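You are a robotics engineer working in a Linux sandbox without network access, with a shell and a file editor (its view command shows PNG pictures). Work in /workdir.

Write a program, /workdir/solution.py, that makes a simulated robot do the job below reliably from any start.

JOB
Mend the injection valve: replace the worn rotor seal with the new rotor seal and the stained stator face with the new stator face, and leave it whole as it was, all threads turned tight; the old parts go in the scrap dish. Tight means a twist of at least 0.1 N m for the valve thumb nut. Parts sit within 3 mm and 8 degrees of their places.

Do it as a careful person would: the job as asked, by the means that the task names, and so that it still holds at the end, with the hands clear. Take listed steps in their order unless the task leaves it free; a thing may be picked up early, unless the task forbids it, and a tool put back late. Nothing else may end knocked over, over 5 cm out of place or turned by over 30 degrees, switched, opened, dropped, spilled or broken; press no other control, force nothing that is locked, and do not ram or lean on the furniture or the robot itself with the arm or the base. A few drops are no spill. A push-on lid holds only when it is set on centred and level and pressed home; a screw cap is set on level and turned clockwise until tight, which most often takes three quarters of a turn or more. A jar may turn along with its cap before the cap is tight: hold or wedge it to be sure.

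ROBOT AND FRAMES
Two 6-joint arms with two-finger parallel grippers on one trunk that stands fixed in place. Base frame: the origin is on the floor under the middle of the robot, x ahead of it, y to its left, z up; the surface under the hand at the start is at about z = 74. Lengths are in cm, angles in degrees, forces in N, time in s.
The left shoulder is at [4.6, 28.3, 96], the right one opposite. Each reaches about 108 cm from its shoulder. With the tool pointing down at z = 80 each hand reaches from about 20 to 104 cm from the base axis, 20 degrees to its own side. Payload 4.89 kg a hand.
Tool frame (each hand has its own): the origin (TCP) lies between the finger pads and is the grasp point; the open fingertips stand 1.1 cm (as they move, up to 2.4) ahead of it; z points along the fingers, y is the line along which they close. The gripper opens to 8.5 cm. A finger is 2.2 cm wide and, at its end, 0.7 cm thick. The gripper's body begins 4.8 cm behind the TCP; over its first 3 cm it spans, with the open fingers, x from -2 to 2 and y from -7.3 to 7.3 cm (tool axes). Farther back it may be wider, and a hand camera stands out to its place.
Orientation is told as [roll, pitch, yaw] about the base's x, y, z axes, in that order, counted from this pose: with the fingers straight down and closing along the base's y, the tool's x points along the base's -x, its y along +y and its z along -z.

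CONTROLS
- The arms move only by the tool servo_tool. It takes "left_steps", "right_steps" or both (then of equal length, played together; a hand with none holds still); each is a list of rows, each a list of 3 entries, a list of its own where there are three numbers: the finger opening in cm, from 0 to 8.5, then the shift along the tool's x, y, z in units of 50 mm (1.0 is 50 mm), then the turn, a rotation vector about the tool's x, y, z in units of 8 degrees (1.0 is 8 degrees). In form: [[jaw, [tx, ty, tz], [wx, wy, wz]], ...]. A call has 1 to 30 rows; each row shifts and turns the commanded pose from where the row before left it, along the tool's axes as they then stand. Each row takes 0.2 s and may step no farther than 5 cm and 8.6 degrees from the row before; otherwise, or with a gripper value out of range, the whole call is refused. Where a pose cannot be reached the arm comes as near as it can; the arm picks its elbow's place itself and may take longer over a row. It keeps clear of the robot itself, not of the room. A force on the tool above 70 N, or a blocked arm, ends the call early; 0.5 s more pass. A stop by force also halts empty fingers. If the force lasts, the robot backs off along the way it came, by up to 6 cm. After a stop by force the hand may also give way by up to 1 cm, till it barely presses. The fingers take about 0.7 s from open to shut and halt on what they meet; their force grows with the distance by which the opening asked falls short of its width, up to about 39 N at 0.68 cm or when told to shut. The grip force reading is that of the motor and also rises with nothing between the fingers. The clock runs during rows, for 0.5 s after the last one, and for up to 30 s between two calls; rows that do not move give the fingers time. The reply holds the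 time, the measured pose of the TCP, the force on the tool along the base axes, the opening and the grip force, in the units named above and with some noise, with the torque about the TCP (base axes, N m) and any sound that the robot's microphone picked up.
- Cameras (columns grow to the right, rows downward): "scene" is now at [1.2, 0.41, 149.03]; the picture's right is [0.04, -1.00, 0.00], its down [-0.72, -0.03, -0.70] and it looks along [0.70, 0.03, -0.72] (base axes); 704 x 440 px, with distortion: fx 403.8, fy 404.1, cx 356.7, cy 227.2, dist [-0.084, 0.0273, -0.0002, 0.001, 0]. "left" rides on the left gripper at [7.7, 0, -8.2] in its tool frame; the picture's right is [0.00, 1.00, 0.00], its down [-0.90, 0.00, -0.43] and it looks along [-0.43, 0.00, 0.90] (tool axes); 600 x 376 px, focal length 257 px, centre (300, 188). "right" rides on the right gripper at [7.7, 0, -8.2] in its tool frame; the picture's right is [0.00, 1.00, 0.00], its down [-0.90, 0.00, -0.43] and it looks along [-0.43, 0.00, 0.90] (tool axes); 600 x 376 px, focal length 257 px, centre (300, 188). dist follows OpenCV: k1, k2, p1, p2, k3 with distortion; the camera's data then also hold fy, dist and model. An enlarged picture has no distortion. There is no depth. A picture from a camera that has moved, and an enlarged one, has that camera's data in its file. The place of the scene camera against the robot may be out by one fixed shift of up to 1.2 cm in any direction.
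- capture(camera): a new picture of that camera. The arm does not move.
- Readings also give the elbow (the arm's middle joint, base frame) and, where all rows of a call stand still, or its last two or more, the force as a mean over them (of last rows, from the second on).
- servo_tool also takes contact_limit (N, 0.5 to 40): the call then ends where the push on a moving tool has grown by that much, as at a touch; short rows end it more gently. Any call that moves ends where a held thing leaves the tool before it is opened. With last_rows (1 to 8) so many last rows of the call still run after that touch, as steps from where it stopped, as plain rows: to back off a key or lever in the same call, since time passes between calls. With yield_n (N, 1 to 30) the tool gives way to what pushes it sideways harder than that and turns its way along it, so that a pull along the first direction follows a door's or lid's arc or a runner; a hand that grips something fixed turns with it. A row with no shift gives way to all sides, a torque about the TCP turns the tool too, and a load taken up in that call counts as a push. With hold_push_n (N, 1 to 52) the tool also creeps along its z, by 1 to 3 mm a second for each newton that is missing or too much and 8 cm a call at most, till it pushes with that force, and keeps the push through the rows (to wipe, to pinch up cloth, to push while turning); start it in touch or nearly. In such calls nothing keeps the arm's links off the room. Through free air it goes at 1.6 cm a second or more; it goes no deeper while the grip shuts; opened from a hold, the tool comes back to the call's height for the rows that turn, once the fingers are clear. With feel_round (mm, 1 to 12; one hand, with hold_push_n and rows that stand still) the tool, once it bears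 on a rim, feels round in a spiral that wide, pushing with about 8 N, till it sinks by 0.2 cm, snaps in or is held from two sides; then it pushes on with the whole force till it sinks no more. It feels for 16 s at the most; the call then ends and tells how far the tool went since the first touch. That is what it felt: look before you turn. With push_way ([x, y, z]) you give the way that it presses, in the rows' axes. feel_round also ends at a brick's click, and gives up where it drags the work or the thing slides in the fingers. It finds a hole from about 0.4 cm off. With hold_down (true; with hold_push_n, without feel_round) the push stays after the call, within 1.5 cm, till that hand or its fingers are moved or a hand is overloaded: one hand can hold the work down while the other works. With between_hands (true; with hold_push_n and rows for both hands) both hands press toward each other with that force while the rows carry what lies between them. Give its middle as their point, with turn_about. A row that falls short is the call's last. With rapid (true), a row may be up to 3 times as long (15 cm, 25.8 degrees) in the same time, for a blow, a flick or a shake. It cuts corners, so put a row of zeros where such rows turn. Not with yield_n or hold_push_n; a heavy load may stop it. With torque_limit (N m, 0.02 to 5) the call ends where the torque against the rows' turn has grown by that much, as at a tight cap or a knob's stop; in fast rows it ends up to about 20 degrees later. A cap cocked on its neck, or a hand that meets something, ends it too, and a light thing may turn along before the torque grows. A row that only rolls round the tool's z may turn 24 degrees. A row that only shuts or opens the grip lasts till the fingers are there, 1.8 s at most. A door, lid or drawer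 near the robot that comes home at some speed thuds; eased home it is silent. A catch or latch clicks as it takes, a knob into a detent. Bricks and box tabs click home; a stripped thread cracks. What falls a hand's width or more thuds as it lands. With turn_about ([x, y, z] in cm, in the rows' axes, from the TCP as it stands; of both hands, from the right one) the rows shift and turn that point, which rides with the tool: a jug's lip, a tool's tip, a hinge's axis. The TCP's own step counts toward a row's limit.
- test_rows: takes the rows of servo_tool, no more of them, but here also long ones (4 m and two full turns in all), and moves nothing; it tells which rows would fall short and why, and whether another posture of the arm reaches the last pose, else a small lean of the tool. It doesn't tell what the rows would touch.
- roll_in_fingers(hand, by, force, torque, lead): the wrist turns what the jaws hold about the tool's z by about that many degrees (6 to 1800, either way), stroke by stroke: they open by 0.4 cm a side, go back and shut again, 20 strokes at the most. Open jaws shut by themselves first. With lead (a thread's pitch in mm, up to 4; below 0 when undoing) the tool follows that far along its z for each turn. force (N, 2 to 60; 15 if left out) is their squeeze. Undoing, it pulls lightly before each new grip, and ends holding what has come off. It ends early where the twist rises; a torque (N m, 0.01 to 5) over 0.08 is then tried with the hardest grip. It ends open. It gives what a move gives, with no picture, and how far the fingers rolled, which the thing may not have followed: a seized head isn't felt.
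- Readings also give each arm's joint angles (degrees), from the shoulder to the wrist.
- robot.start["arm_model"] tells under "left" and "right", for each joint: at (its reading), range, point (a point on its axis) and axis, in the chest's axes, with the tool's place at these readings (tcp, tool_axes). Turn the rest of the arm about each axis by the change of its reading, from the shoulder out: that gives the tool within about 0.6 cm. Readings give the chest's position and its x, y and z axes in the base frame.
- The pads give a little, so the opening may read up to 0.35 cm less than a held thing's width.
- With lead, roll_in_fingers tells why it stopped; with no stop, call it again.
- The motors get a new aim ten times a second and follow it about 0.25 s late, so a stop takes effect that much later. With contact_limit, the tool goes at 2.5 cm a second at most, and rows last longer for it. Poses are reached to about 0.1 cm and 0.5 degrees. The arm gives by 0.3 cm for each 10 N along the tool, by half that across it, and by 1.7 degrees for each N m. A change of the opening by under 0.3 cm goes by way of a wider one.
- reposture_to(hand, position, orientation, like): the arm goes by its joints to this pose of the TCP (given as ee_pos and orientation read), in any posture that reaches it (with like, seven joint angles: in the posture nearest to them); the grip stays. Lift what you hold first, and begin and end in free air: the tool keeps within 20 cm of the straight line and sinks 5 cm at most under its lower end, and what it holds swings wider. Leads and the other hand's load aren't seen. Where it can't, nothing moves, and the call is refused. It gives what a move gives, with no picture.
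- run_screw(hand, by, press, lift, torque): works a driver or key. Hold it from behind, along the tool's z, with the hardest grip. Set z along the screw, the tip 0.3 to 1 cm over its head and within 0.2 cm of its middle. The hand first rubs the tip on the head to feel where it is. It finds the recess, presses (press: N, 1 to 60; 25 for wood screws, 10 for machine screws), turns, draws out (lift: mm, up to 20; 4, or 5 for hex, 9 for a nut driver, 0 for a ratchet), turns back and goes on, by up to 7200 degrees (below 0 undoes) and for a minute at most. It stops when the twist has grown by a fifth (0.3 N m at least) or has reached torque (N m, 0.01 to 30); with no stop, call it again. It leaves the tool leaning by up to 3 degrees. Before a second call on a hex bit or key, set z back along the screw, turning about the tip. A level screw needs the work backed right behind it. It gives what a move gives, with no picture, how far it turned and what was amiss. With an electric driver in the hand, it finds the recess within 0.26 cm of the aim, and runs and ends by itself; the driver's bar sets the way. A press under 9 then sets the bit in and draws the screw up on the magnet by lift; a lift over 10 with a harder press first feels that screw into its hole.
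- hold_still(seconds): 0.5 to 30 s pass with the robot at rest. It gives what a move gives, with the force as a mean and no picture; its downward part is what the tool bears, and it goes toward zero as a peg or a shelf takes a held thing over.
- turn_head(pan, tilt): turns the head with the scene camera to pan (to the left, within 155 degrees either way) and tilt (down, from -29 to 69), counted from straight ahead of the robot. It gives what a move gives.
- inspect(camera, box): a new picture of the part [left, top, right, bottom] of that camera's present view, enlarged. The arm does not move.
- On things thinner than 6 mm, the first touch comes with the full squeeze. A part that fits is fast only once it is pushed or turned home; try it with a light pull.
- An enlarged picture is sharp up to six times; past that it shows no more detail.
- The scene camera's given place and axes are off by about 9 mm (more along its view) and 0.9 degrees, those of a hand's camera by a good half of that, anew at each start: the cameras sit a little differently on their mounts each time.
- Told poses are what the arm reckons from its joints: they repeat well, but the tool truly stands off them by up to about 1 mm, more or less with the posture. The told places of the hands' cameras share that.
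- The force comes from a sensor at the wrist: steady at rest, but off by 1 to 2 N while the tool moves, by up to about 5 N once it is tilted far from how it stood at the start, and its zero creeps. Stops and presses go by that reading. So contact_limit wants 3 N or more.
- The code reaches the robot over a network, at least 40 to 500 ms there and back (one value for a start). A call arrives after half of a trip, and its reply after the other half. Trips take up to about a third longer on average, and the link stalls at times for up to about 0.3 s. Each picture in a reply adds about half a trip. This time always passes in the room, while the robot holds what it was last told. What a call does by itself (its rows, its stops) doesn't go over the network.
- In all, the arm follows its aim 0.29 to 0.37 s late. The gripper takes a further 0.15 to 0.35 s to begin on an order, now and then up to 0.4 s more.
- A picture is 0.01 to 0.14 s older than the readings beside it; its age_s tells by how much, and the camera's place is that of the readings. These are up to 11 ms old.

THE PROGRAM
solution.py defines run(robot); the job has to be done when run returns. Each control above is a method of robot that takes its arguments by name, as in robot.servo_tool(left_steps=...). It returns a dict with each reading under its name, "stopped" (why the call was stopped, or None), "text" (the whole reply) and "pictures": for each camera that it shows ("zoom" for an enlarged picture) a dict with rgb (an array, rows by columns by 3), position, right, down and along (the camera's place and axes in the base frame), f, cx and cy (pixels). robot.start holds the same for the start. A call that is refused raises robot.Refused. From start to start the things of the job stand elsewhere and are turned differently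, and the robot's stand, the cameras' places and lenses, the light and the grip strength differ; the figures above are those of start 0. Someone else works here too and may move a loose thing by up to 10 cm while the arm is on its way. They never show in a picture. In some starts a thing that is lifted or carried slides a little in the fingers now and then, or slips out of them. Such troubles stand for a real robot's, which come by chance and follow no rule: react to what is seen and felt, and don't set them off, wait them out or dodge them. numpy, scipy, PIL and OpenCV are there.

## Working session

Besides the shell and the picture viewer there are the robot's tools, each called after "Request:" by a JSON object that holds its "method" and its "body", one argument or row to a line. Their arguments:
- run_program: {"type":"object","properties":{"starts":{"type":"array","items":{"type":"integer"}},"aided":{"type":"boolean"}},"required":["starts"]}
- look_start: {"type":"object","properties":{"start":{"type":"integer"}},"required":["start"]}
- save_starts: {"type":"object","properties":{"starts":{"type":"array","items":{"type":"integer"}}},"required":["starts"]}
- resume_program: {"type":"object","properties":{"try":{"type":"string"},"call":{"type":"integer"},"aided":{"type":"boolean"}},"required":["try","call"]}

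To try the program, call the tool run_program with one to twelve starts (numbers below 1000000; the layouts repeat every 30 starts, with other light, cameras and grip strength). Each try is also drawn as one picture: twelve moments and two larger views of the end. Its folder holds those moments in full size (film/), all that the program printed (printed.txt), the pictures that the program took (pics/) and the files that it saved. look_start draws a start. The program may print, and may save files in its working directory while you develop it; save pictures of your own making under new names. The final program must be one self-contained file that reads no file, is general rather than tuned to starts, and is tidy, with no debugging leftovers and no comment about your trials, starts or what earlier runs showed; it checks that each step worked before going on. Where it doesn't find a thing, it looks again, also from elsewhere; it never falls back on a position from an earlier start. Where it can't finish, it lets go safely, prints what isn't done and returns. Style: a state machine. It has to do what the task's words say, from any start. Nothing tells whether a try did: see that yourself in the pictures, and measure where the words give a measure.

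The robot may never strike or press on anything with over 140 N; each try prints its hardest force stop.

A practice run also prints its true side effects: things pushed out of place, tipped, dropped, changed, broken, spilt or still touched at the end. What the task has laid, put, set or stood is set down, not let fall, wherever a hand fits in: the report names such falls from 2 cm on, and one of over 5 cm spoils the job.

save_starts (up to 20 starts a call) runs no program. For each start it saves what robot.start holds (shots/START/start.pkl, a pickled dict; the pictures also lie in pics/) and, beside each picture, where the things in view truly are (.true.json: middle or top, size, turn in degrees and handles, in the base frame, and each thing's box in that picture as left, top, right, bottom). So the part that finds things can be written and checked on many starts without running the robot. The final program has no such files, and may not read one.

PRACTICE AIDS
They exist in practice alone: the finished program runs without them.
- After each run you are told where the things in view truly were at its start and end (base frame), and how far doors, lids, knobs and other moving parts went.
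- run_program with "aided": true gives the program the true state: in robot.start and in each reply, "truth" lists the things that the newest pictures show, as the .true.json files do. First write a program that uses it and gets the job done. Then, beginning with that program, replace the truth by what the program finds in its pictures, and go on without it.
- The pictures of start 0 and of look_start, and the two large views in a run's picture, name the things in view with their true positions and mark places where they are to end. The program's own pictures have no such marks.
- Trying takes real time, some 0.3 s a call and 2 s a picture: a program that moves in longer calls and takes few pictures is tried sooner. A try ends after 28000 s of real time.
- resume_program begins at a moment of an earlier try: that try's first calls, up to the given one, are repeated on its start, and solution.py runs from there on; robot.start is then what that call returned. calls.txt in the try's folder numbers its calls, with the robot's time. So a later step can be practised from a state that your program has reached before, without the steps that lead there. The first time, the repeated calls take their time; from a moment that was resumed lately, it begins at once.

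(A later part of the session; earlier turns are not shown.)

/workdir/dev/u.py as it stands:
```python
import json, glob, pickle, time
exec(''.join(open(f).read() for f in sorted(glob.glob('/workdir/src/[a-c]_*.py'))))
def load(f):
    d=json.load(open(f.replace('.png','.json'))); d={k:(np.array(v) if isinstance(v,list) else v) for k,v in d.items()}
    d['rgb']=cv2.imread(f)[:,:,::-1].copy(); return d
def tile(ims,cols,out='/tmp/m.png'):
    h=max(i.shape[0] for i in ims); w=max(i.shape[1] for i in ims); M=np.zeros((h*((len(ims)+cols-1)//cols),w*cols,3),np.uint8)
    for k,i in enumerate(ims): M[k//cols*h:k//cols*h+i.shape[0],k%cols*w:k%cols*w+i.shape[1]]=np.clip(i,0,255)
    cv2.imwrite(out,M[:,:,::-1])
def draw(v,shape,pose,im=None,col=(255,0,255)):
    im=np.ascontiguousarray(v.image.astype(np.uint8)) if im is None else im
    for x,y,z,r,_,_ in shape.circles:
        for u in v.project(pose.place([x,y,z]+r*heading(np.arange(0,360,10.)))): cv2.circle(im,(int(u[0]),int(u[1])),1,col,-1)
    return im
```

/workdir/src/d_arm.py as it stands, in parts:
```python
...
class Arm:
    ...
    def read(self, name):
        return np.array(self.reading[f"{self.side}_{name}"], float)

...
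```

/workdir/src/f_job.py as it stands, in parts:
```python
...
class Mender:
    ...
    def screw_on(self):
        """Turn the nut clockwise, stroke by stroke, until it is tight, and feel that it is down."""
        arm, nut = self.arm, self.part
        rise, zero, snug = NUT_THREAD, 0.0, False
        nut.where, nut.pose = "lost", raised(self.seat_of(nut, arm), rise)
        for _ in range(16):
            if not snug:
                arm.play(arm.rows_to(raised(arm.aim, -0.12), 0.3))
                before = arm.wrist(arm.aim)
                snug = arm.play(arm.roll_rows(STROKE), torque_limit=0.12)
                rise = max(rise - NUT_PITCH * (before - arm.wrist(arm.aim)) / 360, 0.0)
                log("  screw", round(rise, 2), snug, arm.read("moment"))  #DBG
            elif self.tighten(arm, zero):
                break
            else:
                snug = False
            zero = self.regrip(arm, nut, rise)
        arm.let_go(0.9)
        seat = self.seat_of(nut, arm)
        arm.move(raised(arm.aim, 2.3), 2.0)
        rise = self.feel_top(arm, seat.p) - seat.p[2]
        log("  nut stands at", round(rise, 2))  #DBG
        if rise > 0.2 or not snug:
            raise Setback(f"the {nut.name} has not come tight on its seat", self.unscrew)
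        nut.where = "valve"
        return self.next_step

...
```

```bash
cd /workdir && n=$(grep -n "STATE screw_on second" runs/017_start2/log.txt | tail -1 | cut -d: -f1); sed -n "$((n-12)),\$p" runs/017_start2/log.txt | cut -c1-150 | sed 's/stopped in row/S/' | awk 'NR<14 || /n13|n14|n3 |n15|TRUE|STATE|screw|twist/' | head -75
```

```text
    .l t769 n9  [55.86, 6.33, 90.84] [0.2, -0.1, 127.6] e [-0.04 -0.04 -0.07] F [0.1, -0.4, -0.8] Mz 0.0 w 1.96
STATE deliver second thumb nut left
STATE fit second thumb nut left
    .l t771 n4  [66.49, 2.8, 90.86] [0.2, -0.2, 127.6] e [ 0.01 -0.01 -0.05] F [-0.2, -0.4, -0.8] Mz 0.0 w 1.96
    .l t772 n1  [66.5, 2.79, 90.68] [-0.2, 0.1, 127.6] e [ 0.02 -0.02 -0.01] F [-0.2, -0.2, -0.7] Mz 0.01 w 1.96
      TRUE valve thumb nut [66.3, 3.1, 88.9] 148.0 1
  grip [-0.32 -0.07 -0.05] spin 8.0 tilt 0.7 share 0.92
  grip unslid [-0.37 -0.07  0.  ] spin 22.9 share 0.95
    .l t774 n1  [66.68, 2.5, 89.93] [-0.2, 0.1, 127.6] e [ 0.03  0.02 -0.06] F [0.2, -0.3, -0.4] Mz 0.0 w 1.96
    .l t776 n8 c5 [66.66, 2.51, 88.99] [-0.3, 0.1, 127.6] e [ 0.    0.03 -0.05] F [0.6, 0.3, -0.4] Mz 0.01 w 1.96
    .l t778 n5 c5 [66.71, 2.55, 88.87] [-0.2, 0.1, 127.6] e [0.05 0.07 0.43] F [0.1, -0.2, 0.0] Mz -0.01 w 1.96 S 3 (left hand): the forc
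  eased to 0.58
STATE screw_on second thumb nut left
    .l t784 n13 t0.12 [66.58, 2.5, 88.76] [-0.2, 0.1, -172.0] e [-0.13 -0.05  0.01] F [-3.2, 2.5, 0.0] Mz 0.01 w 1.96
  screw 0.52 False [-0.04  0.04  0.01]
    .l t788 n14  [66.68, 2.45, 88.76] [0.1, 0.1, 127.8] e [-0.03 -0.1   0.01] F [0.2, -0.4, -0.6] Mz -0.01 w 2.93
    .l t800 n13 t0.12 [66.22, 2.5, 88.79] [0.4, -0.5, -172.1] e [-0.24 -0.33  0.07] F [-6.3, -9.1, 2.4] Mz 0.0 w 1.96
  screw 0.43 False [0.07 0.11 0.  ]
    .l t805 n14  [66.46, 2.82, 88.7] [0.1, 0.0, 128.0] e [ 0.   -0.01 -0.02] F [0.2, 0.0, -0.3] Mz -0.01 w 2.96
    .l t815 n13 t0.12 [66.18, 2.48, 88.61] [0.4, -0.6, -172.2] e [-0.28 -0.35 -0.01] F [-5.4, -9.5, 0.2] Mz 0.01 w 1.99
  screw 0.35 False [0.06 0.19 0.01]
    .l t820 n14  [66.49, 2.83, 88.64] [0.1, 0.0, 128.0] e [ 0.03 -0.    0.02] F [-0.1, -0.4, -0.6] Mz 0.0 w 2.89
    .l t831 n13 t0.12 [66.2, 2.51, 88.55] [0.2, -0.3, -172.1] e [-0.27 -0.33  0.01] F [-6.7, -8.0, -0.2] Mz 0.01 w 1.96
  screw 0.27 False [-0.08  0.12  0.01]
    .l t835 n14  [66.44, 2.81, 88.55] [0.0, 0.0, 127.8] e [-0.03 -0.03  0.01] F [0.2, -0.4, -0.3] Mz -0.01 w 2.93
    .l t846 n13 t0.12 [66.25, 2.51, 88.46] [0.2, -0.4, -172.4] e [-0.21 -0.32  0.  ] F [-5.8, -8.5, 0.2] Mz 0.02 w 1.96
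  screw 0.18 False [0.08 0.11 0.02]
    .l t850 n14  [66.46, 2.82, 88.48] [0.0, 0.0, 127.7] e [ 0.   -0.01  0.02] F [0.1, -0.4, -0.6] Mz 0.01 w 2.96
    .l t860 n13 t0.12 [66.22, 2.54, 88.37] [0.3, -0.6, -172.2] e [-0.24 -0.3  -0.  ] F [-5.2, -8.4, 0.3] Mz 0.01 w 1.99
  screw 0.1 False [0.02 0.21 0.01]
    .l t865 n14  [66.46, 2.83, 88.38] [0.2, 0.0, 127.9] e [-0.   -0.01  0.01] F [0.1, -0.5, -0.7] Mz 0.01 w 2.89
    .l t876 n13 t0.12 [66.22, 2.56, 88.35] [0.3, -0.3, -172.1] e [-0.24 -0.28  0.06] F [-6.6, -9.0, -0.2] Mz 0.02 w 1.96
  screw 0.02 False [0.1  0.1  0.02]
    .l t881 n14  [66.44, 2.84, 88.29] [0.1, 0.0, 128.0] e [-0.02  0.    0.  ] F [0.2, -0.2, 0.0] Mz 0.01 w 2.93
    .l t890 n13 t0.12 [66.43, 2.69, 88.28] [0.0, 0.1, 47.9] e [-0.03 -0.15  0.08] F [-0.7, -0.4, 0.4] Mz -0.08 w 1.96 S 6 (left hand): th
  screw 0.0 True [ 0.02 -0.08 -0.08]
    .l t901 n3  [66.3, 2.67, 88.32] [0.4, 0.1, 123.3] e [-0.16 -0.17  0.01] F [-3.6, -4.6, 0.3] Mz 0.14 w 1.99
    .l t903 n3  [66.31, 2.68, 88.32] [0.4, 0.0, 118.2] e [-0.15 -0.16  0.01] F [-3.9, -5.4, 0.3] Mz 0.09 w 1.99
    .l t904 n3  [66.32, 2.68, 88.32] [0.3, 0.1, 113.1] e [-0.14 -0.16  0.01] F [-4.8, -2.9, 0.3] Mz 0.06 w 1.96
    .l t906 n3  [66.33, 2.68, 88.31] [0.4, 0.1, 108.6] e [-0.13 -0.16  0.  ] F [-5.0, -3.7, 0.0] Mz 0.06 w 1.96
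    .l t908 n3  [66.33, 2.73, 88.3] [0.4, 0.3, 103.2] e [-0.13 -0.11 -0.01] F [-4.3, -5.0, -0.2] Mz 0.09 w 1.96
    .l t909 n3  [66.31, 2.79, 88.31] [0.3, 0.1, 98.3] e [-0.15 -0.05  0.  ] F [-3.2, -1.5, 0.6] Mz 0.15 w 1.96
    .l t911 n3  [66.33, 2.83, 88.31] [0.4, 0.2, 93.5] e [-0.13 -0.01  0.  ] F [-2.7, -1.4, 0.0] Mz 0.17 w 1.96
    .l t912 n3  [66.35, 2.82, 88.31] [0.4, 0.2, 88.5] e [-0.11 -0.02  0.  ] F [-3.4, -0.9, -0.6] Mz 0.19 w 1.96
    .l t914 n3  [66.38, 2.82, 88.32] [0.2, 0.1, 83.4] e [-0.08 -0.02  0.01] F [-2.7, -0.6, -0.6] Mz 0.17 w 1.96
    .l t915 n3  [66.4, 2.83, 88.32] [0.3, 0.2, 78.4] e [-0.06 -0.01  0.01] F [-2.3, -0.5, -0.2] Mz 0.17 w 1.99
    .l t917 n3  [66.43, 2.84, 88.33] [0.2, 0.1, 73.2] e [-0.03  0.    0.02] F [0.5, -0.3, -0.3] Mz 0.12 w 1.99
    .l t918 n3  [66.45, 2.84, 88.32] [0.1, 0.1, 68.4] e [-0.01  0.    0.01] F [0.3, 0.0, -0.5] Mz 0.07 w 1.96
    .l t920 n3  [66.47, 2.83, 88.32] [0.1, 0.1, 63.2] e [ 0.01 -0.01  0.01] F [-0.1, -0.5, -0.1] Mz 0.08 w 1.96
    .l t922 n3  [66.49, 2.82, 88.32] [0.1, 0.1, 58.4] e [ 0.03 -0.02  0.01] F [1.5, -0.6, -0.5] Mz 0.09 w 1.96
    .l t923 n3  [66.52, 2.82, 88.3] [0.0, 0.1, 53.3] e [ 0.06 -0.02 -0.01] F [1.7, -0.2, -0.6] Mz 0.13 w 1.96
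    .l t925 n3  [66.5, 2.77, 88.3] [-0.1, 0.1, 48.5] e [ 0.04 -0.07 -0.01] F [2.0, -0.8, -0.4] Mz 0.2 w 1.96
  twists 0.13 0.08 0.05 0.05 0.08 0.14 0.16 0.18 0.16 0.16 0.11 0.06 0.07 0.08 0.12 0.19
STATE next_step second thumb nut left
STATE check_dish second thumb nut left
    .r t943 n15  [71.06, -14.61, 92.93] [-0.1, 0.0, 11.9] e [0.08 0.06 0.02] F [-0.6, -0.2, 0.6] Mz -0.02 w 8.51
      TRUE new rotor seal [66.2, 4.7, 82.2] 153.0 0
      TRUE new stator face [66.2, 4.7, 82.6] -86.0 0
      TRUE valve stator [66.2, 4.7, 84.5] -86.0 0
      TRUE valve thumb nut [66.0, 6.8, 86.4] 117.0 0
      TRUE valve thumb nut [66.3, 2.6, 86.4] 120.0 0
      TRUE worn rotor seal [71.2, -10.6, 75.6] -90.0 0
      TRUE stained stator face [71.2, -16.0, 76.0] -128.0 0
STATE finish second thumb nut right
    .r t948 n15  [41.93, -45.02, 102.99] [-0.1, -0.1, 0.0] e [-0.07 -0.02 -0.01] F [-1.1, 1.2, 0.2] Mz -0.02 w 8.51
```

```bash
cd /workdir && grep -h "twists" runs/017_*/log.txt; grep -h "nut stands" runs/017_*/log.txt | tr '\n' ' ' | sed 's/  nut stands at//g'; echo; grep -h "eased" runs/017_*/log.txt | tr '\n' ' '| sed 's/  eased to//g'
```

```text
  twists 0.06 0.06 0.08 0.12 0.16 0.20
  twists 0.05 0.08 0.09 0.17 0.17 0.19
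  twists 0.21
  twists 0.21
  twists 0.20
  twists 0.21
  twists 0.13 0.17 0.18 0.10 0.03 0.06 0.02 0.11 0.14 0.15 0.16 0.14 0.07 0.01 -0.04 0.02 0.07 0.13
  twists 0.13 0.08 0.05 0.05 0.08 0.14 0.16 0.18 0.16 0.16 0.11 0.06 0.07 0.08 0.12 0.19
  twists 0.06 0.06 0.08 0.09 0.10 0.15 0.23
  twists 0.07 0.11 0.11 0.20
  twists 0.03 0.04 0.06 0.04 0.11 0.09 0.10 0.13 0.10 0.09 0.01 -0.03 0.02 0.04 0.09 0.18 0.10 0.12
  twists 0.08 0.08 -0.01 0.00 0.05 0.05 0.11 0.14 0.15 0.11 0.09 0.02 0.04 0.03 0.04 0.09 0.16 0.18
  twists 0.12 0.16 0.08 0.11 0.09 0.07 0.12 0.22
  twists 0.16 0.17 0.19 0.15 0.11 0.09 0.12 0.12 0.18 0.21
  twists 0.20
  twists 0.14 0.19 0.19 0.14 0.08 0.06 0.09 0.18 0.16 0.10 0.16 0.13 0.10 0.03 -0.04 0.09 0.12 0.13
  twists 0.19
  twists 0.04 0.04 0.09 0.08 0.11 0.12 0.17 0.17 0.18 0.14 0.12 0.05 0.06 0.05 0.08 0.17 0.13 0.16
  twists 0.08 0.10 0.19
  twists 0.14 0.09 0.11 0.06 0.06 0.07 0.11 0.14 0.14 0.15 0.13 0.13 0.09 0.04 0.07 0.07 0.13 0.13
  twists 0.04 0.02 0.06 0.07 0.12 0.14 0.13 0.13 0.13 0.09 0.09 0.05 0.08 0.09 0.20
  twists 0.05 0.02 0.10 0.10 0.11 0.13 0.11 0.13 0.15 0.17 0.09 0.02 0.04 0.05 0.15 0.16 0.17 0.19
  twists 0.14 0.13 0.17 0.11 0.08 0.08 0.10 0.08 0.15 0.14 0.15 0.14 0.11 0.13 0.07 0.07 0.11 0.10
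 0.0  0.0  0.0  0.01  -0.01  0.01  -0.01  -0.02  -0.02  -0.01  0.02  0.01  -0.01  0.0  -0.01  0.02  0.03  0.03  0.01  0.02  -0.01  -0.01 
 -0.02  -0.03  -0.02  0.61  0.58  0.55  0.59  0.68  0.6  -0.03  -0.01  0.03  0.62  0.6  0.01  0.05  0.5  0.73  0.04  -0.0  0.01  0.62  0.61  -0.02  -0.01  0.04  0.6  0.58  0.53  0.68  0.6  -0.01  -0.06  -0.01  1.18  1.39  1.41  0.62  0.61  -0.06  0.02  0.06  0.62  0.6  0.5  0.5  -0.0  0.01  0.03  1.16  1.3  0.61  0.61  0.49  0.68  0.48  -0.01  5.01  5.2  -0.07  -0.04  0.6  0.6  0.49  0.56  0.65  0.63  -0.05  -0.02  -0.02  1.2  1.41  1.42  0.6  0.59  0.52  0.68  0.01  -0.03  3.11  3.31  3.28  0.04  1.39  1.37  1.38  0.6  1.18  1.36  1.2  0.6  0.54  0.69  0.64  0.0  -0.01  0.12  1.2  1.38  1.34  0.59  1.19  1.38  1.4  0.59 
```

```bash
cd /workdir && for s in 0 1 2 3 4 5 6 7 8 9 11; do echo "== $s $(grep 'fix' runs/017_start$s/log.txt | sed 's/.*\] \[\(.*\)\] \([0-9.]*\) .*/\1 \2/' | cut -c1-26 | tr '\n' '|')"; awk '/^STATE/{st=$2; nm=$3" "$4} st=="fit" && /eased/{printf "%s ", $3} st=="fit" && /  look/{sub(/.*off/,""); sub(/tilt.*/,""); printf "[%s]; ", $0} st=="lift_off" && /  look/{sub(/.*off/,""); sub(/tilt.*/,""); printf "L%s; ", $0}' runs/017_start$s/log.txt | tr -s ' '; echo; done
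```

```text
== 0 7.639e+01 4.000e-02 8.545e|76.53  0.09 85.43 90.22159|
L [0.01 0.01 0. ] spin 90.2 ; L [0. 0.03 0.01] spin 90.0 ; L [0.01 0.01 0. ] spin 60.1 ; -0.02 [ [-0. 0.01 0. ] spin 61.8 ]; -0.03 [ [ 0.03 -0.02 0.01] spin 89.6 ]; -0.02 [ [-0.05 0.06 0.01] spin 89.8 ]; 0.61 0.58 
== 1 71.44  5.11 85.46 90.01022|71.58  5.03 85.47 90.02603|
L [0. 0.02 0.05] spin 90.1 ; L [0.02 0. 0.02] spin 90.1 ; L [0.02 0.02 0. ] spin 59.3 ; 0.55 0.59 0.68 0.6 -0.03 [ [ 0.01 -0.01 0. ] spin 60.6 ]; -0.01 [ [-0.03 0.07 0.04] spin 90.1 ]; 0.03 [ [0.08 0.05 0.02] spin 90.1 ]; 0.62 0.6 
== 2 66.6   4.95 85.42 89.76790|66.47  4.94 85.41 89.99006|
L [-0.05 -0.07 0.02] spin 90.0 ; L [-0.01 -0.06 0.02] spin 90.0 ; L [ 0.01 -0.03 0. ] spin 58.9 ; -0.02 [ [ 0.01 -0.01 0. ] spin 59.6 ]; -0.01 [ [ 0.05 -0.03 0.02] spin 90.1 ]; 0.04 [ [0. 0.01 0.03] spin 90.0 ]; 0.6 0.58 
== 3 66.54 -9.96 85.38 89.88109|66.56 -9.87 85.49 89.95342|
L [-0.02 0.08 0.06] spin 90.0 ; L [-0.03 0.08 0.02] spin 90.0 ; L [0.01 0.11 0. ] spin 60.5 ; 0.53 0.68 0.6 -0.01 [ [0.02 0.07 0. ] spin 60.7 ]; -0.06 [ [-0.06 0.05 0.05] spin 90.1 ]; -0.01 [ [0.01 0.18 0.04] spin 90.2 ]; 1.18 1.39 1.41 0.62 0.61 
== 4 81.51  5.07 85.39 90.11014|81.47  4.95 85.45 89.92445|
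L [-0. -0.03 0.04] spin 90.0 ; L [-0.01 -0.06 0.02] spin 90.2 ; L [ 0.01 -0.07 0. ] spin 60.1 ; -0.06 [ [ 0.02 -0.07 0. ] spin 60.1 ]; 0.02 [ [-0.01 -0.02 0.03] spin 89.7 ]; 0.06 [ [ 0.02 -0.05 0.06] spin 89.5 ]; 0.62 0.6 
== 5 71.56 10.07 85.4  90.07799|71.56 10.03 85.44 90.14481|
L [ 0. -0.04 0.04] spin 90.2 ; L [ 0.03 -0.06 0.03] spin 89.8 ; L [ 0. 0.03 -0.01] spin 90.1 ; L [ 0. -0.01 0. ] spin 59.5 ; 0.5 0.5 -0.0 [ [-0.04 0.03 0. ] spin 57.3 ]; 0.01 [ [0.07 0.04 0.03] spin 90.1 ]; 0.03 [ [ 0.05 0.03 -0. ] spin 89.7 ]; 1.16 1.3 0.61 0.61 
== 6 71.45  5.1  85.42 89.91676|71.6   5.03 85.44 89.92953|
L [0.01 0.03 0.03] spin 90.0 ; L [ 0.02 0.03 -0.02] spin 90.0 ; L [0.05 0.04 0. ] spin 59.5 ; 0.49 0.68 0.48 -0.01 [ [-0.02 -0. 0. ] spin 59.7 ]; 5.01 5.2 -0.07 [ [0.05 0.01 0. ] spin 89.9 ]; -0.04 [ [0.11 0.07 0.02] spin 89.9 ]; 0.6 0.6 
== 7  71.53 -10.07  85.39 89.90| 71.6  -10.03  85.45 89.89|
L [-0.02 0.06 0.03] spin 90.0 ; L [0.03 0.09 0.02] spin 89.9 ; L [0.04 0.06 0. ] spin 59.5 ; 0.49 0.56 0.65 0.63 -0.05 [ [0. 0.07 0. ] spin 59.2 ]; -0.02 [ [-0.03 0.11 0.07] spin 89.8 ]; -0.02 [ [0.02 0.04 0. ] spin 90.0 ]; 1.2 1.41 1.42 0.6 0.59 
== 8 66.47 -5.04 85.41 90.00775|66.61 -5.01 85.4  89.74232|
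L [ 0.06 -0.03 0.02] spin 89.8 ; L [ 0.09 -0.03 -0.02] spin 89.8 ; L [ 0.1 -0.01 0. ] spin 59.7 ; 0.52 0.68 0.01 [ [0.1 0.01 0. ] spin 59.4 ]; -0.03 [ [ 0.09 -0.06 -0.01] spin 90.4 ]; 3.11 3.31 3.28 0.04 [ [0.09 0.05 0.01] spin 89.5 ]; 1.39 1.37 1.38 0.6 1.18 1.36 1.2 0.6 
== 9  66.48 -10.01  85.43 89.77|66.49 -9.81 85.37 90.18156|
L [-0.04 0.07 0.05] spin 90.2 ; L [-0. 0.09 0.01] spin 90.3 ; L [-0.02 0.09 0. ] spin 61.6 ; 0.54 0.69 0.64 0.0 [ [-0.04 0.06 0. ] spin 62.4 ]; -0.01 [ [ 0.08 0.04 -0.02] spin 90.3 ]; 0.12 [ [0.07 0.15 0.02] spin 90.2 ]; 1.2 1.38 1.34 0.59 1.19 1.38 1.4 0.59 
== 11 66.47  0.16 85.39 90.05219|6.637e+01 5.000e-02 8.534e|
L [-0.12 0. 0.01] spin 90.2 ; L [-0.08 0.01 -0.02] spin 90.1 ; L [-0.08 0.04 0. ] spin 60.8 ; 0.5 0.73 0.04 [ [-0.07 0.05 0. ] spin 62.1 ]; -0.0 [ [-0.06 -0.04 0.02] spin 90.2 ]; 0.01 [ [-0.02 0.03 -0. ] spin 90.2 ]; 0.62 0.61 
```

```bash
cd /workdir && for s in 0 1 2 3 4 5 6 7 8 9 11; do echo "== $s"; awk '/^STATE/{st=$2; nm=$3" "$4} st=="fit" && /  grip/{sub(/  grip/,""); sub(/tilt [0-9.]*/,""); printf "%s; ", $0}' runs/017_start$s/log.txt | tr -s ' ' | sed 's/share //g; s/spin //g'; echo; done; tail -3 runs/017_start2/calls.txt | cut -c1-200;  tail -2 runs/017_start11/calls.txt | cut -c1-200
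```

```text
== 0
 [ 0.09 0.05 -0.04] -0.8 0.62; unslid [0.05 0.05 0. ] -0.6 0.62; [0.04 0.02 0.05] -0.1 0.78; [0.16 0.03 0.01] -0.1 0.88; [ 0.18 0.03 -0.02] -4.7 0.95; unslid [ 0.17 0.02 -0. ] -13.8 0.95; [ 0.19 0.03 -0.03] -1.5 0.95; unslid [0.17 0.02 0. ] -23.6 0.95; 
== 1
 [-0.12 0.01 0.04] 0.2 0.78; unslid [-0.1 0.01 -0. ] 0.1 0.75; [-0.03 0.03 0.03] 0.1 0.76; [-0.01 0.04 -0.03] -0.1 0.86; [-0.1 0.04 -0.03] -0.4 0.95; unslid [-0.13 0.04 0. ] 6.5 0.97; [-0.08 0.03 -0.03] -2.4 0.97; unslid [-0.1 0.03 0. ] -1.6 0.95; 
== 2
 [-0.16 -0.08 0.07] -0.0 0.90; unslid [-0.11 -0.05 -0. ] 0.1 0.85; [-0.01 -0.08 0.03] -0.1 0.77; [ 0.07 -0.08 -0.03] -0.0 0.89; [ 0.02 -0.08 -0.05] -0.2 0.95; unslid [-0.03 -0.08 -0. ] -1.6 0.95; [-0.32 -0.07 -0.05] 8.0 0.92; unslid [-0.37 -0.07 0. ] 22.9 0.95; 
== 3
 [-0.08 0.1 0.12] 0.1 0.87; unslid [ 0.02 0.12 -0. ] -0.4 0.72; [0.02 0.1 0.06] -0.1 0.82; [0.09 0.1 0.02] -0.0 0.86; [0.02 0.1 0.01] 7.6 0.92; unslid [ 0.03 0.1 -0. ] -5.8 0.95; [-0.04 0.1 0.02] 0.7 0.95; unslid [-0.03 0.1 -0. ] 1.4 0.95; 
== 4
 [ 0. -0.06 -0.06] -17.4 0.68; unslid [-0.04 -0.05 -0. ] -18.0 0.72; [-0.05 -0.05 0.01] -0.0 0.82; [ 0.02 -0.06 -0.03] 0.1 0.89; [ 0.04 -0.05 -0.06] 0.3 0.95; unslid [-0.01 -0.05 0. ] -2.4 0.95; [ 0.01 -0.05 -0.05] 0.3 0.95; unslid [-0.04 -0.05 0. ] 22.6 0.97; 
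== 5
 [-0.15 -0.03 -0.24] 0.1 0.98; unslid [-0.35 -0.05 -0. ] -0.3 0.50; [-0.12 -0.03 0.15] -1.5 0.79; [-0.19 -0.02 -0.05] 0.1 0.93; [-0.13 -0.03 -0.05] -1.3 1.00; unslid [-0.18 -0.03 -0. ] 2.9 0.97; [-0.08 -0.03 -0.04] -4.2 1.00; unslid [-0.11 -0.03 -0. ] 7.9 0.97; 
== 6
 [-0.09 0.09 0.07] -0.2 0.93; unslid [-0.02 0.1 0. ] -0.3 0.80; [-0.06 0.09 0.09] -0.0 0.85; [-0. 0.09 0.04] -0.2 0.88; [-0.08 0.08 0.01] -3.6 0.92; unslid [-0.07 0.08 -0. ] -3.8 0.92; [0.02 0.09 0.02] 5.7 0.97; unslid [ 0.04 0.09 -0. ] 6.0 0.95; 
== 7
 [-0.01 0.1 0.03] -12.7 0.85; unslid [0.01 0.1 0. ] -12.5 0.83; [0. 0.12 0.02] 0.1 0.76; [-0.02 0.11 0.03] 0.1 0.97; [-0.09 0.13 -0.02] -0.5 0.97; unslid [-0.11 0.13 0. ] -3.3 1.00; [-0.07 0.13 -0.05] 3.2 0.97; unslid [-0.12 0.13 0. ] -5.8 0.95; 
== 8
 [-0.05 -0.03 0.05] 0.6 0.80; unslid [ 0.01 -0.02 0. ] 0.6 0.75; [-0.03 -0.03 0.03] -0.0 0.82; [-0.09 -0.03 0.01] -0.1 0.86; [-0.2 -0.03 -0.04] 1.5 0.97; unslid [-0.23 -0.03 0. ] -11.0 0.97; [-0.26 -0.03 -0.04] -0.4 0.97; unslid [-0.29 -0.03 0. ] -13.8 0.97; 
== 9
 [-0. 0.15 -0.02] -1.4 0.80; unslid [-0.02 0.14 -0. ] -1.4 0.88; [0. 0.14 0.04] -3.1 0.83; [ 0.03 0.13 -0.03] -0.0 0.88; [-0.02 0.12 -0.04] -9.2 0.97; unslid [-0.05 0.12 0. ] 3.3 0.97; [-0.05 0.13 -0.03] -0.0 0.95; unslid [-0.08 0.13 0. ] -0.2 0.95; 
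== 11
 [-0.08 0.04 0.12] -0.8 0.85; unslid [ 0.02 0. -0. ] -0.8 0.72; [ 0.1 0.03 -0.01] 1.0 0.78; [ 0.02 0.04 -0.02] 0.0 0.99; [ 0.35 0.04 -0.03] 3.0 0.97; unslid [0.32 0.04 0. ] 12.0 1.00; [ 0.35 0.04 -0.05] -3.8 0.95; unslid [0.31 0.04 0. ] -9.3 0.95; 
525 943.2 s inspect
526 943.8 s inspect
527 947.9 s servo_tool
519 857.4 s inspect
520 861.1 s servo_tool
```

```bash
cd /workdir && for s in 9 7 ; do echo "== $s"; n=$(grep -n "STATE unscrew" runs/017_start$s/log.txt | head -1 | cut -d: -f1); sed -n "$n,$((n+22))p" runs/017_start$s/log.txt | cut -c1-125; grep "TRUE stained\|TRUE valve stator\|TRUE new stator\|STATE" runs/017_start$s/log.txt | awk '/TRUE/{print s, $0} /STATE/{s=$2" "$3" "$4}' | grep " 8[24]\.[56]\]" | tr -s ' '; done
```

```text
== 9
STATE unscrew first thumb nut right
    .r t80 n2  [66.51, -9.83, 90.85] [0.2, -0.2, 0.4] e [ 0.02 -0.02 -0.02] F [-0.4, 0.1, 0.4] Mz 0.0 w 8.52
    .r t82 n6  [66.51, -9.81, 90.9] [0.1, 0.2, -127.5] e [0.01 0.01 0.04] F [-0.5, 0.5, 0.1] Mz -0.02 w 2.95
    .r t82 n1  [66.49, -7.75, 91.02] [-0.2, 0.1, -131.6] e [ 0.01 -0.04 -0.05] F [-0.4, -0.2, 0.4] Mz -0.02 w 2.95
  look [66.49 -7.71 87.27] off [ 0.01 -0.    0.  ] spin 90.2 tilt 0.0 share 0.92 marks 0.00 like 1.00
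  bore -0.00
    .r t84 n1  [66.49, -7.71, 90.34] [-0.2, 0.2, -131.6] e [ 0.01 -0.    0.07] F [-0.4, 0.4, 0.7] Mz 0.01 w 2.95
    .r t85 n5 c8 [66.46, -7.74, 88.32] [-0.2, 0.1, -131.6] e [-0.02 -0.03  0.05] F [-0.8, 0.0, 0.7] Mz -0.02 w 2.95
    .r t87 n1  [66.5, -7.78, 88.32] [0.2, -0.3, -131.6] e [ 0.02 -0.07  0.05] F [1.3, -0.6, 1.0] Mz -0.01 w 1.99
    .r t90 n13  [66.51, -7.84, 88.39] [0.3, 0.1, 168.3] e [ 0.03 -0.13  0.12] F [2.1, -3.1, 2.6] Mz -0.01 w 1.99
    .r t92 n4  [66.51, -7.84, 88.39] [0.2, 0.1, 168.5] e [ 0.03 -0.13 -0.43] F [3.8, -2.5, -8.6] Mz 0.01 w 1.99
    .r t93 n1  [66.5, -7.84, 88.39] [0.2, 0.2, 168.5] e [ 0.02 -0.13  0.03] F [1.9, -3.5, 0.1] Mz 0.02 w 1.99
    .r t97 n14  [66.46, -7.68, 88.38] [-0.1, 0.0, -131.3] e [-0.02  0.03  0.02] F [-1.1, 0.3, -0.2] Mz -0.03 w 2.88
    .r t98 n1  [66.5, -7.77, 88.4] [0.0, 0.0, -131.3] e [ 0.02 -0.06  0.04] F [1.7, -1.7, 0.3] Mz -0.05 w 1.96
    .r t102 n13  [66.54, -7.84, 88.47] [0.1, 0.2, 168.6] e [ 0.06 -0.13  0.11] F [0.6, -1.9, 2.6] Mz -0.01 w 1.96
    .r t103 n4  [66.55, -7.84, 88.47] [0.2, -0.2, 169.0] e [ 0.07 -0.13 -0.44] F [3.3, -1.7, -8.3] Mz -0.01 w 1.96
    .r t104 n1  [66.55, -7.84, 88.47] [0.2, -0.2, 169.0] e [ 0.07 -0.13  0.03] F [0.8, -2.4, 0.3] Mz 0.0 w 1.96
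    .r t108 n14  [66.47, -7.71, 88.48] [0.0, 0.0, -131.4] e [-0.01 -0.    0.04] F [-0.3, 0.6, 0.4] Mz 0.0 w 2.92
    .r t110 n1  [66.5, -7.74, 88.49] [0.1, 0.0, -131.5] e [ 0.02 -0.03  0.05] F [1.8, -1.6, 0.6] Mz -0.03 w 1.96
    .r t113 n13  [66.53, -7.83, 88.58] [0.2, 0.1, 168.7] e [ 0.05 -0.12  0.14] F [0.1, -2.0, 2.1] Mz -0.02 w 1.96
    .r t115 n4  [66.53, -7.83, 88.58] [0.4, 0.0, 168.8] e [ 0.05 -0.12 -0.41] F [3.0, -1.4, -8.3] Mz -0.03 w 1.96
    .r t116 n1  [66.53, -7.83, 88.58] [0.4, 0.0, 168.8] e [ 0.05 -0.12  0.06] F [1.1, -2.1, 0.3] Mz -0.02 w 1.96
    .r t120 n14  [66.47, -7.68, 88.55] [0.0, 0.0, -131.5] e [-0.01  0.03  0.03] F [-0.9, 0.5, -0.1] Mz -0.01 w 2.88
survey None None TRUE valve stator [66.5, -10.0, 84.5] -90.0 0
survey None None TRUE stained stator face [66.5, -10.0, 82.6] -90.0 0
lay_aside first thumb TRUE valve stator [66.5, -9.9, 84.5] -90.0 0
lay_aside first thumb TRUE stained stator face [66.5, -9.9, 82.6] -90.0 0
fit new stator TRUE new stator face [66.6, -9.9, 82.6] 90.0 0
fit stator right TRUE valve stator [66.5, -9.8, 84.5] 90.0 0
approach second thumb TRUE new stator face [66.5, -9.9, 82.6] 90.0 0
approach second thumb TRUE valve stator [66.5, -9.8, 84.5] 89.0 0
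check_dish second thumb TRUE new stator face [66.5, -9.9, 82.6] 89.0 0
== 7
STATE unscrew first thumb nut right
    .r t76 n2  [71.62, -10.04, 90.95] [0.0, -0.1, 0.3] e [ 0.01 -0.02  0.  ] F [0.1, 0.3, -0.8] Mz 0.01 w 8.51
    .r t78 n6  [71.62, -10.04, 90.99] [0.1, 0.2, -129.2] e [ 0.   -0.01  0.04] F [-0.3, -0.2, 0.2] Mz 0.01 w 3.01
    .r t79 n1  [71.59, -7.97, 91.15] [0.0, 0.0, -133.2] e [-0.01 -0.04 -0.  ] F [0.4, 0.1, -0.3] Mz 0.03 w 3.01
  look [71.63 -7.93 87.35] off [ 0.03 -0.    0.  ] spin 89.9 tilt 0.0 share 0.74 marks 0.00 like 1.00
  bore -0.01
    .r t80 n1  [71.6, -7.95, 90.41] [0.0, 0.1, -133.1] e [-0.   -0.02  0.06] F [0.3, -0.3, 0.2] Mz 0.03 w 3.01
    .r t82 n5 c8 [71.58, -7.97, 88.36] [0.0, 0.1, -133.1] e [-0.02 -0.04  0.01] F [-0.1, 0.0, 0.6] Mz 0.01 w 3.01
    .r t83 n1  [71.6, -7.99, 88.36] [0.0, 0.1, -133.1] e [-0.   -0.06  0.01] F [0.8, -0.7, 0.8] Mz 0.03 w 2.0
    .r t87 n13  [71.64, -8.03, 88.44] [0.1, 0.2, 167.2] e [ 0.04 -0.1   0.09] F [-1.7, -3.4, 2.3] Mz 0.0 w 2.0
    .r t88 n4  [71.65, -8.03, 88.44] [0.2, 0.2, 167.2] e [ 0.05 -0.1  -0.46] F [0.4, -2.0, -11.7] Mz 0.04 w 2.0
    .r t89 n1  [71.65, -8.03, 88.44] [0.2, 0.1, 167.2] e [ 0.05 -0.1   0.  ] F [-2.4, -3.7, -0.1] Mz 0.02 w 2.0
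    .r t94 n14  [71.62, -7.9, 88.44] [-0.1, 0.0, -133.2] e [0.02 0.03 0.  ] F [0.3, 0.3, -0.2] Mz 0.02 w 2.88
    .r t95 n1  [71.64, -7.92, 88.44] [0.0, 0.0, -133.1] e [0.04 0.01 0.  ] F [0.7, -0.5, 0.0] Mz 0.01 w 1.96
    .r t98 n13  [71.67, -8.04, 88.54] [0.1, 0.2, 167.2] e [ 0.07 -0.11  0.1 ] F [1.6, -2.5, 0.9] Mz 0.02 w 1.96
    .r t100 n4  [71.67, -8.04, 88.54] [0.1, 0.1, 167.3] e [ 0.07 -0.11 -0.45] F [3.7, -1.6, -10.0] Mz 0.02 w 1.96
    .r t101 n1  [71.67, -8.04, 88.54] [0.1, 0.1, 167.3] e [ 0.07 -0.11  0.02] F [1.5, -2.9, -0.4] Mz 0.04 w 1.96
    .r t105 n14  [71.62, -7.92, 88.56] [0.0, 0.0, -133.2] e [0.02 0.01 0.04] F [0.0, -0.2, 0.3] Mz 0.02 w 2.92
    .r t106 n1  [71.64, -7.93, 88.56] [0.0, 0.0, -133.1] e [ 0.04 -0.    0.04] F [1.0, -0.1, -0.1] Mz 0.0 w 1.96
    .r t110 n13  [71.68, -8.02, 88.62] [0.1, 0.2, 167.4] e [ 0.08 -0.09  0.1 ] F [1.4, -2.3, 1.7] Mz 0.0 w 1.96
    .r t111 n4  [71.68, -8.02, 88.63] [0.2, 0.2, 167.4] e [ 0.08 -0.09 -0.44] F [3.7, -2.4, -7.8] Mz 0.01 w 1.96
    .r t112 n1  [71.68, -8.01, 88.62] [0.2, 0.2, 167.4] e [ 0.08 -0.08  0.02] F [1.8, -3.0, 0.2] Mz 0.0 w 1.96
    .r t116 n14  [71.63, -7.9, 88.58] [0.0, -0.2, -133.1] e [ 0.03  0.03 -0.02] F [0.1, -0.1, -0.2] Mz 0.02 w 2.95
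survey None None TRUE valve stator [71.5, -10.0, 84.5] -90.0 0
survey None None TRUE stained stator face [71.5, -10.0, 82.6] -90.0 0
lay_aside second thumb TRUE valve stator [71.5, -9.9, 84.5] -90.0 0
lay_aside second thumb TRUE stained stator face [71.5, -9.9, 82.6] -90.0 0
fit new stator TRUE new stator face [71.5, -9.9, 82.6] -90.0 0
```

```bash
cd /workdir && ls runs/017_start1/pics | head -30 | tr '\n' ' '; python3 - <<'EOF'
exec(open('/workdir/dev/u.py').read())
fs=sorted(glob.glob('runs/017_start1/pics/*zoom*.png'))
tile([cv2.imread(f)[:,:,::-1] for f in (fs[1],fs[4],fs[5],fs[7])],2)
EOF
```

```text
000_left.json 000_left.png 000_right.json 000_right.png 000_scene.json 000_scene.png 004_scene.json 004_scene.png 005_zoom.json 005_zoom.png 008_zoom.json 008_zoom.png 010_zoom.json 010_zoom.png 012_zoom.json 012_zoom.png 016_zoom.json 016_zoom.png 019_zoom.json 019_zoom.png 023_zoom.json 023_zoom.png 033_zoom.json 033_zoom.png 039_zoom.json 039_zoom.png 044_zoom.json 044_zoom.png 047_zoom.json 047_zoom.png 
```

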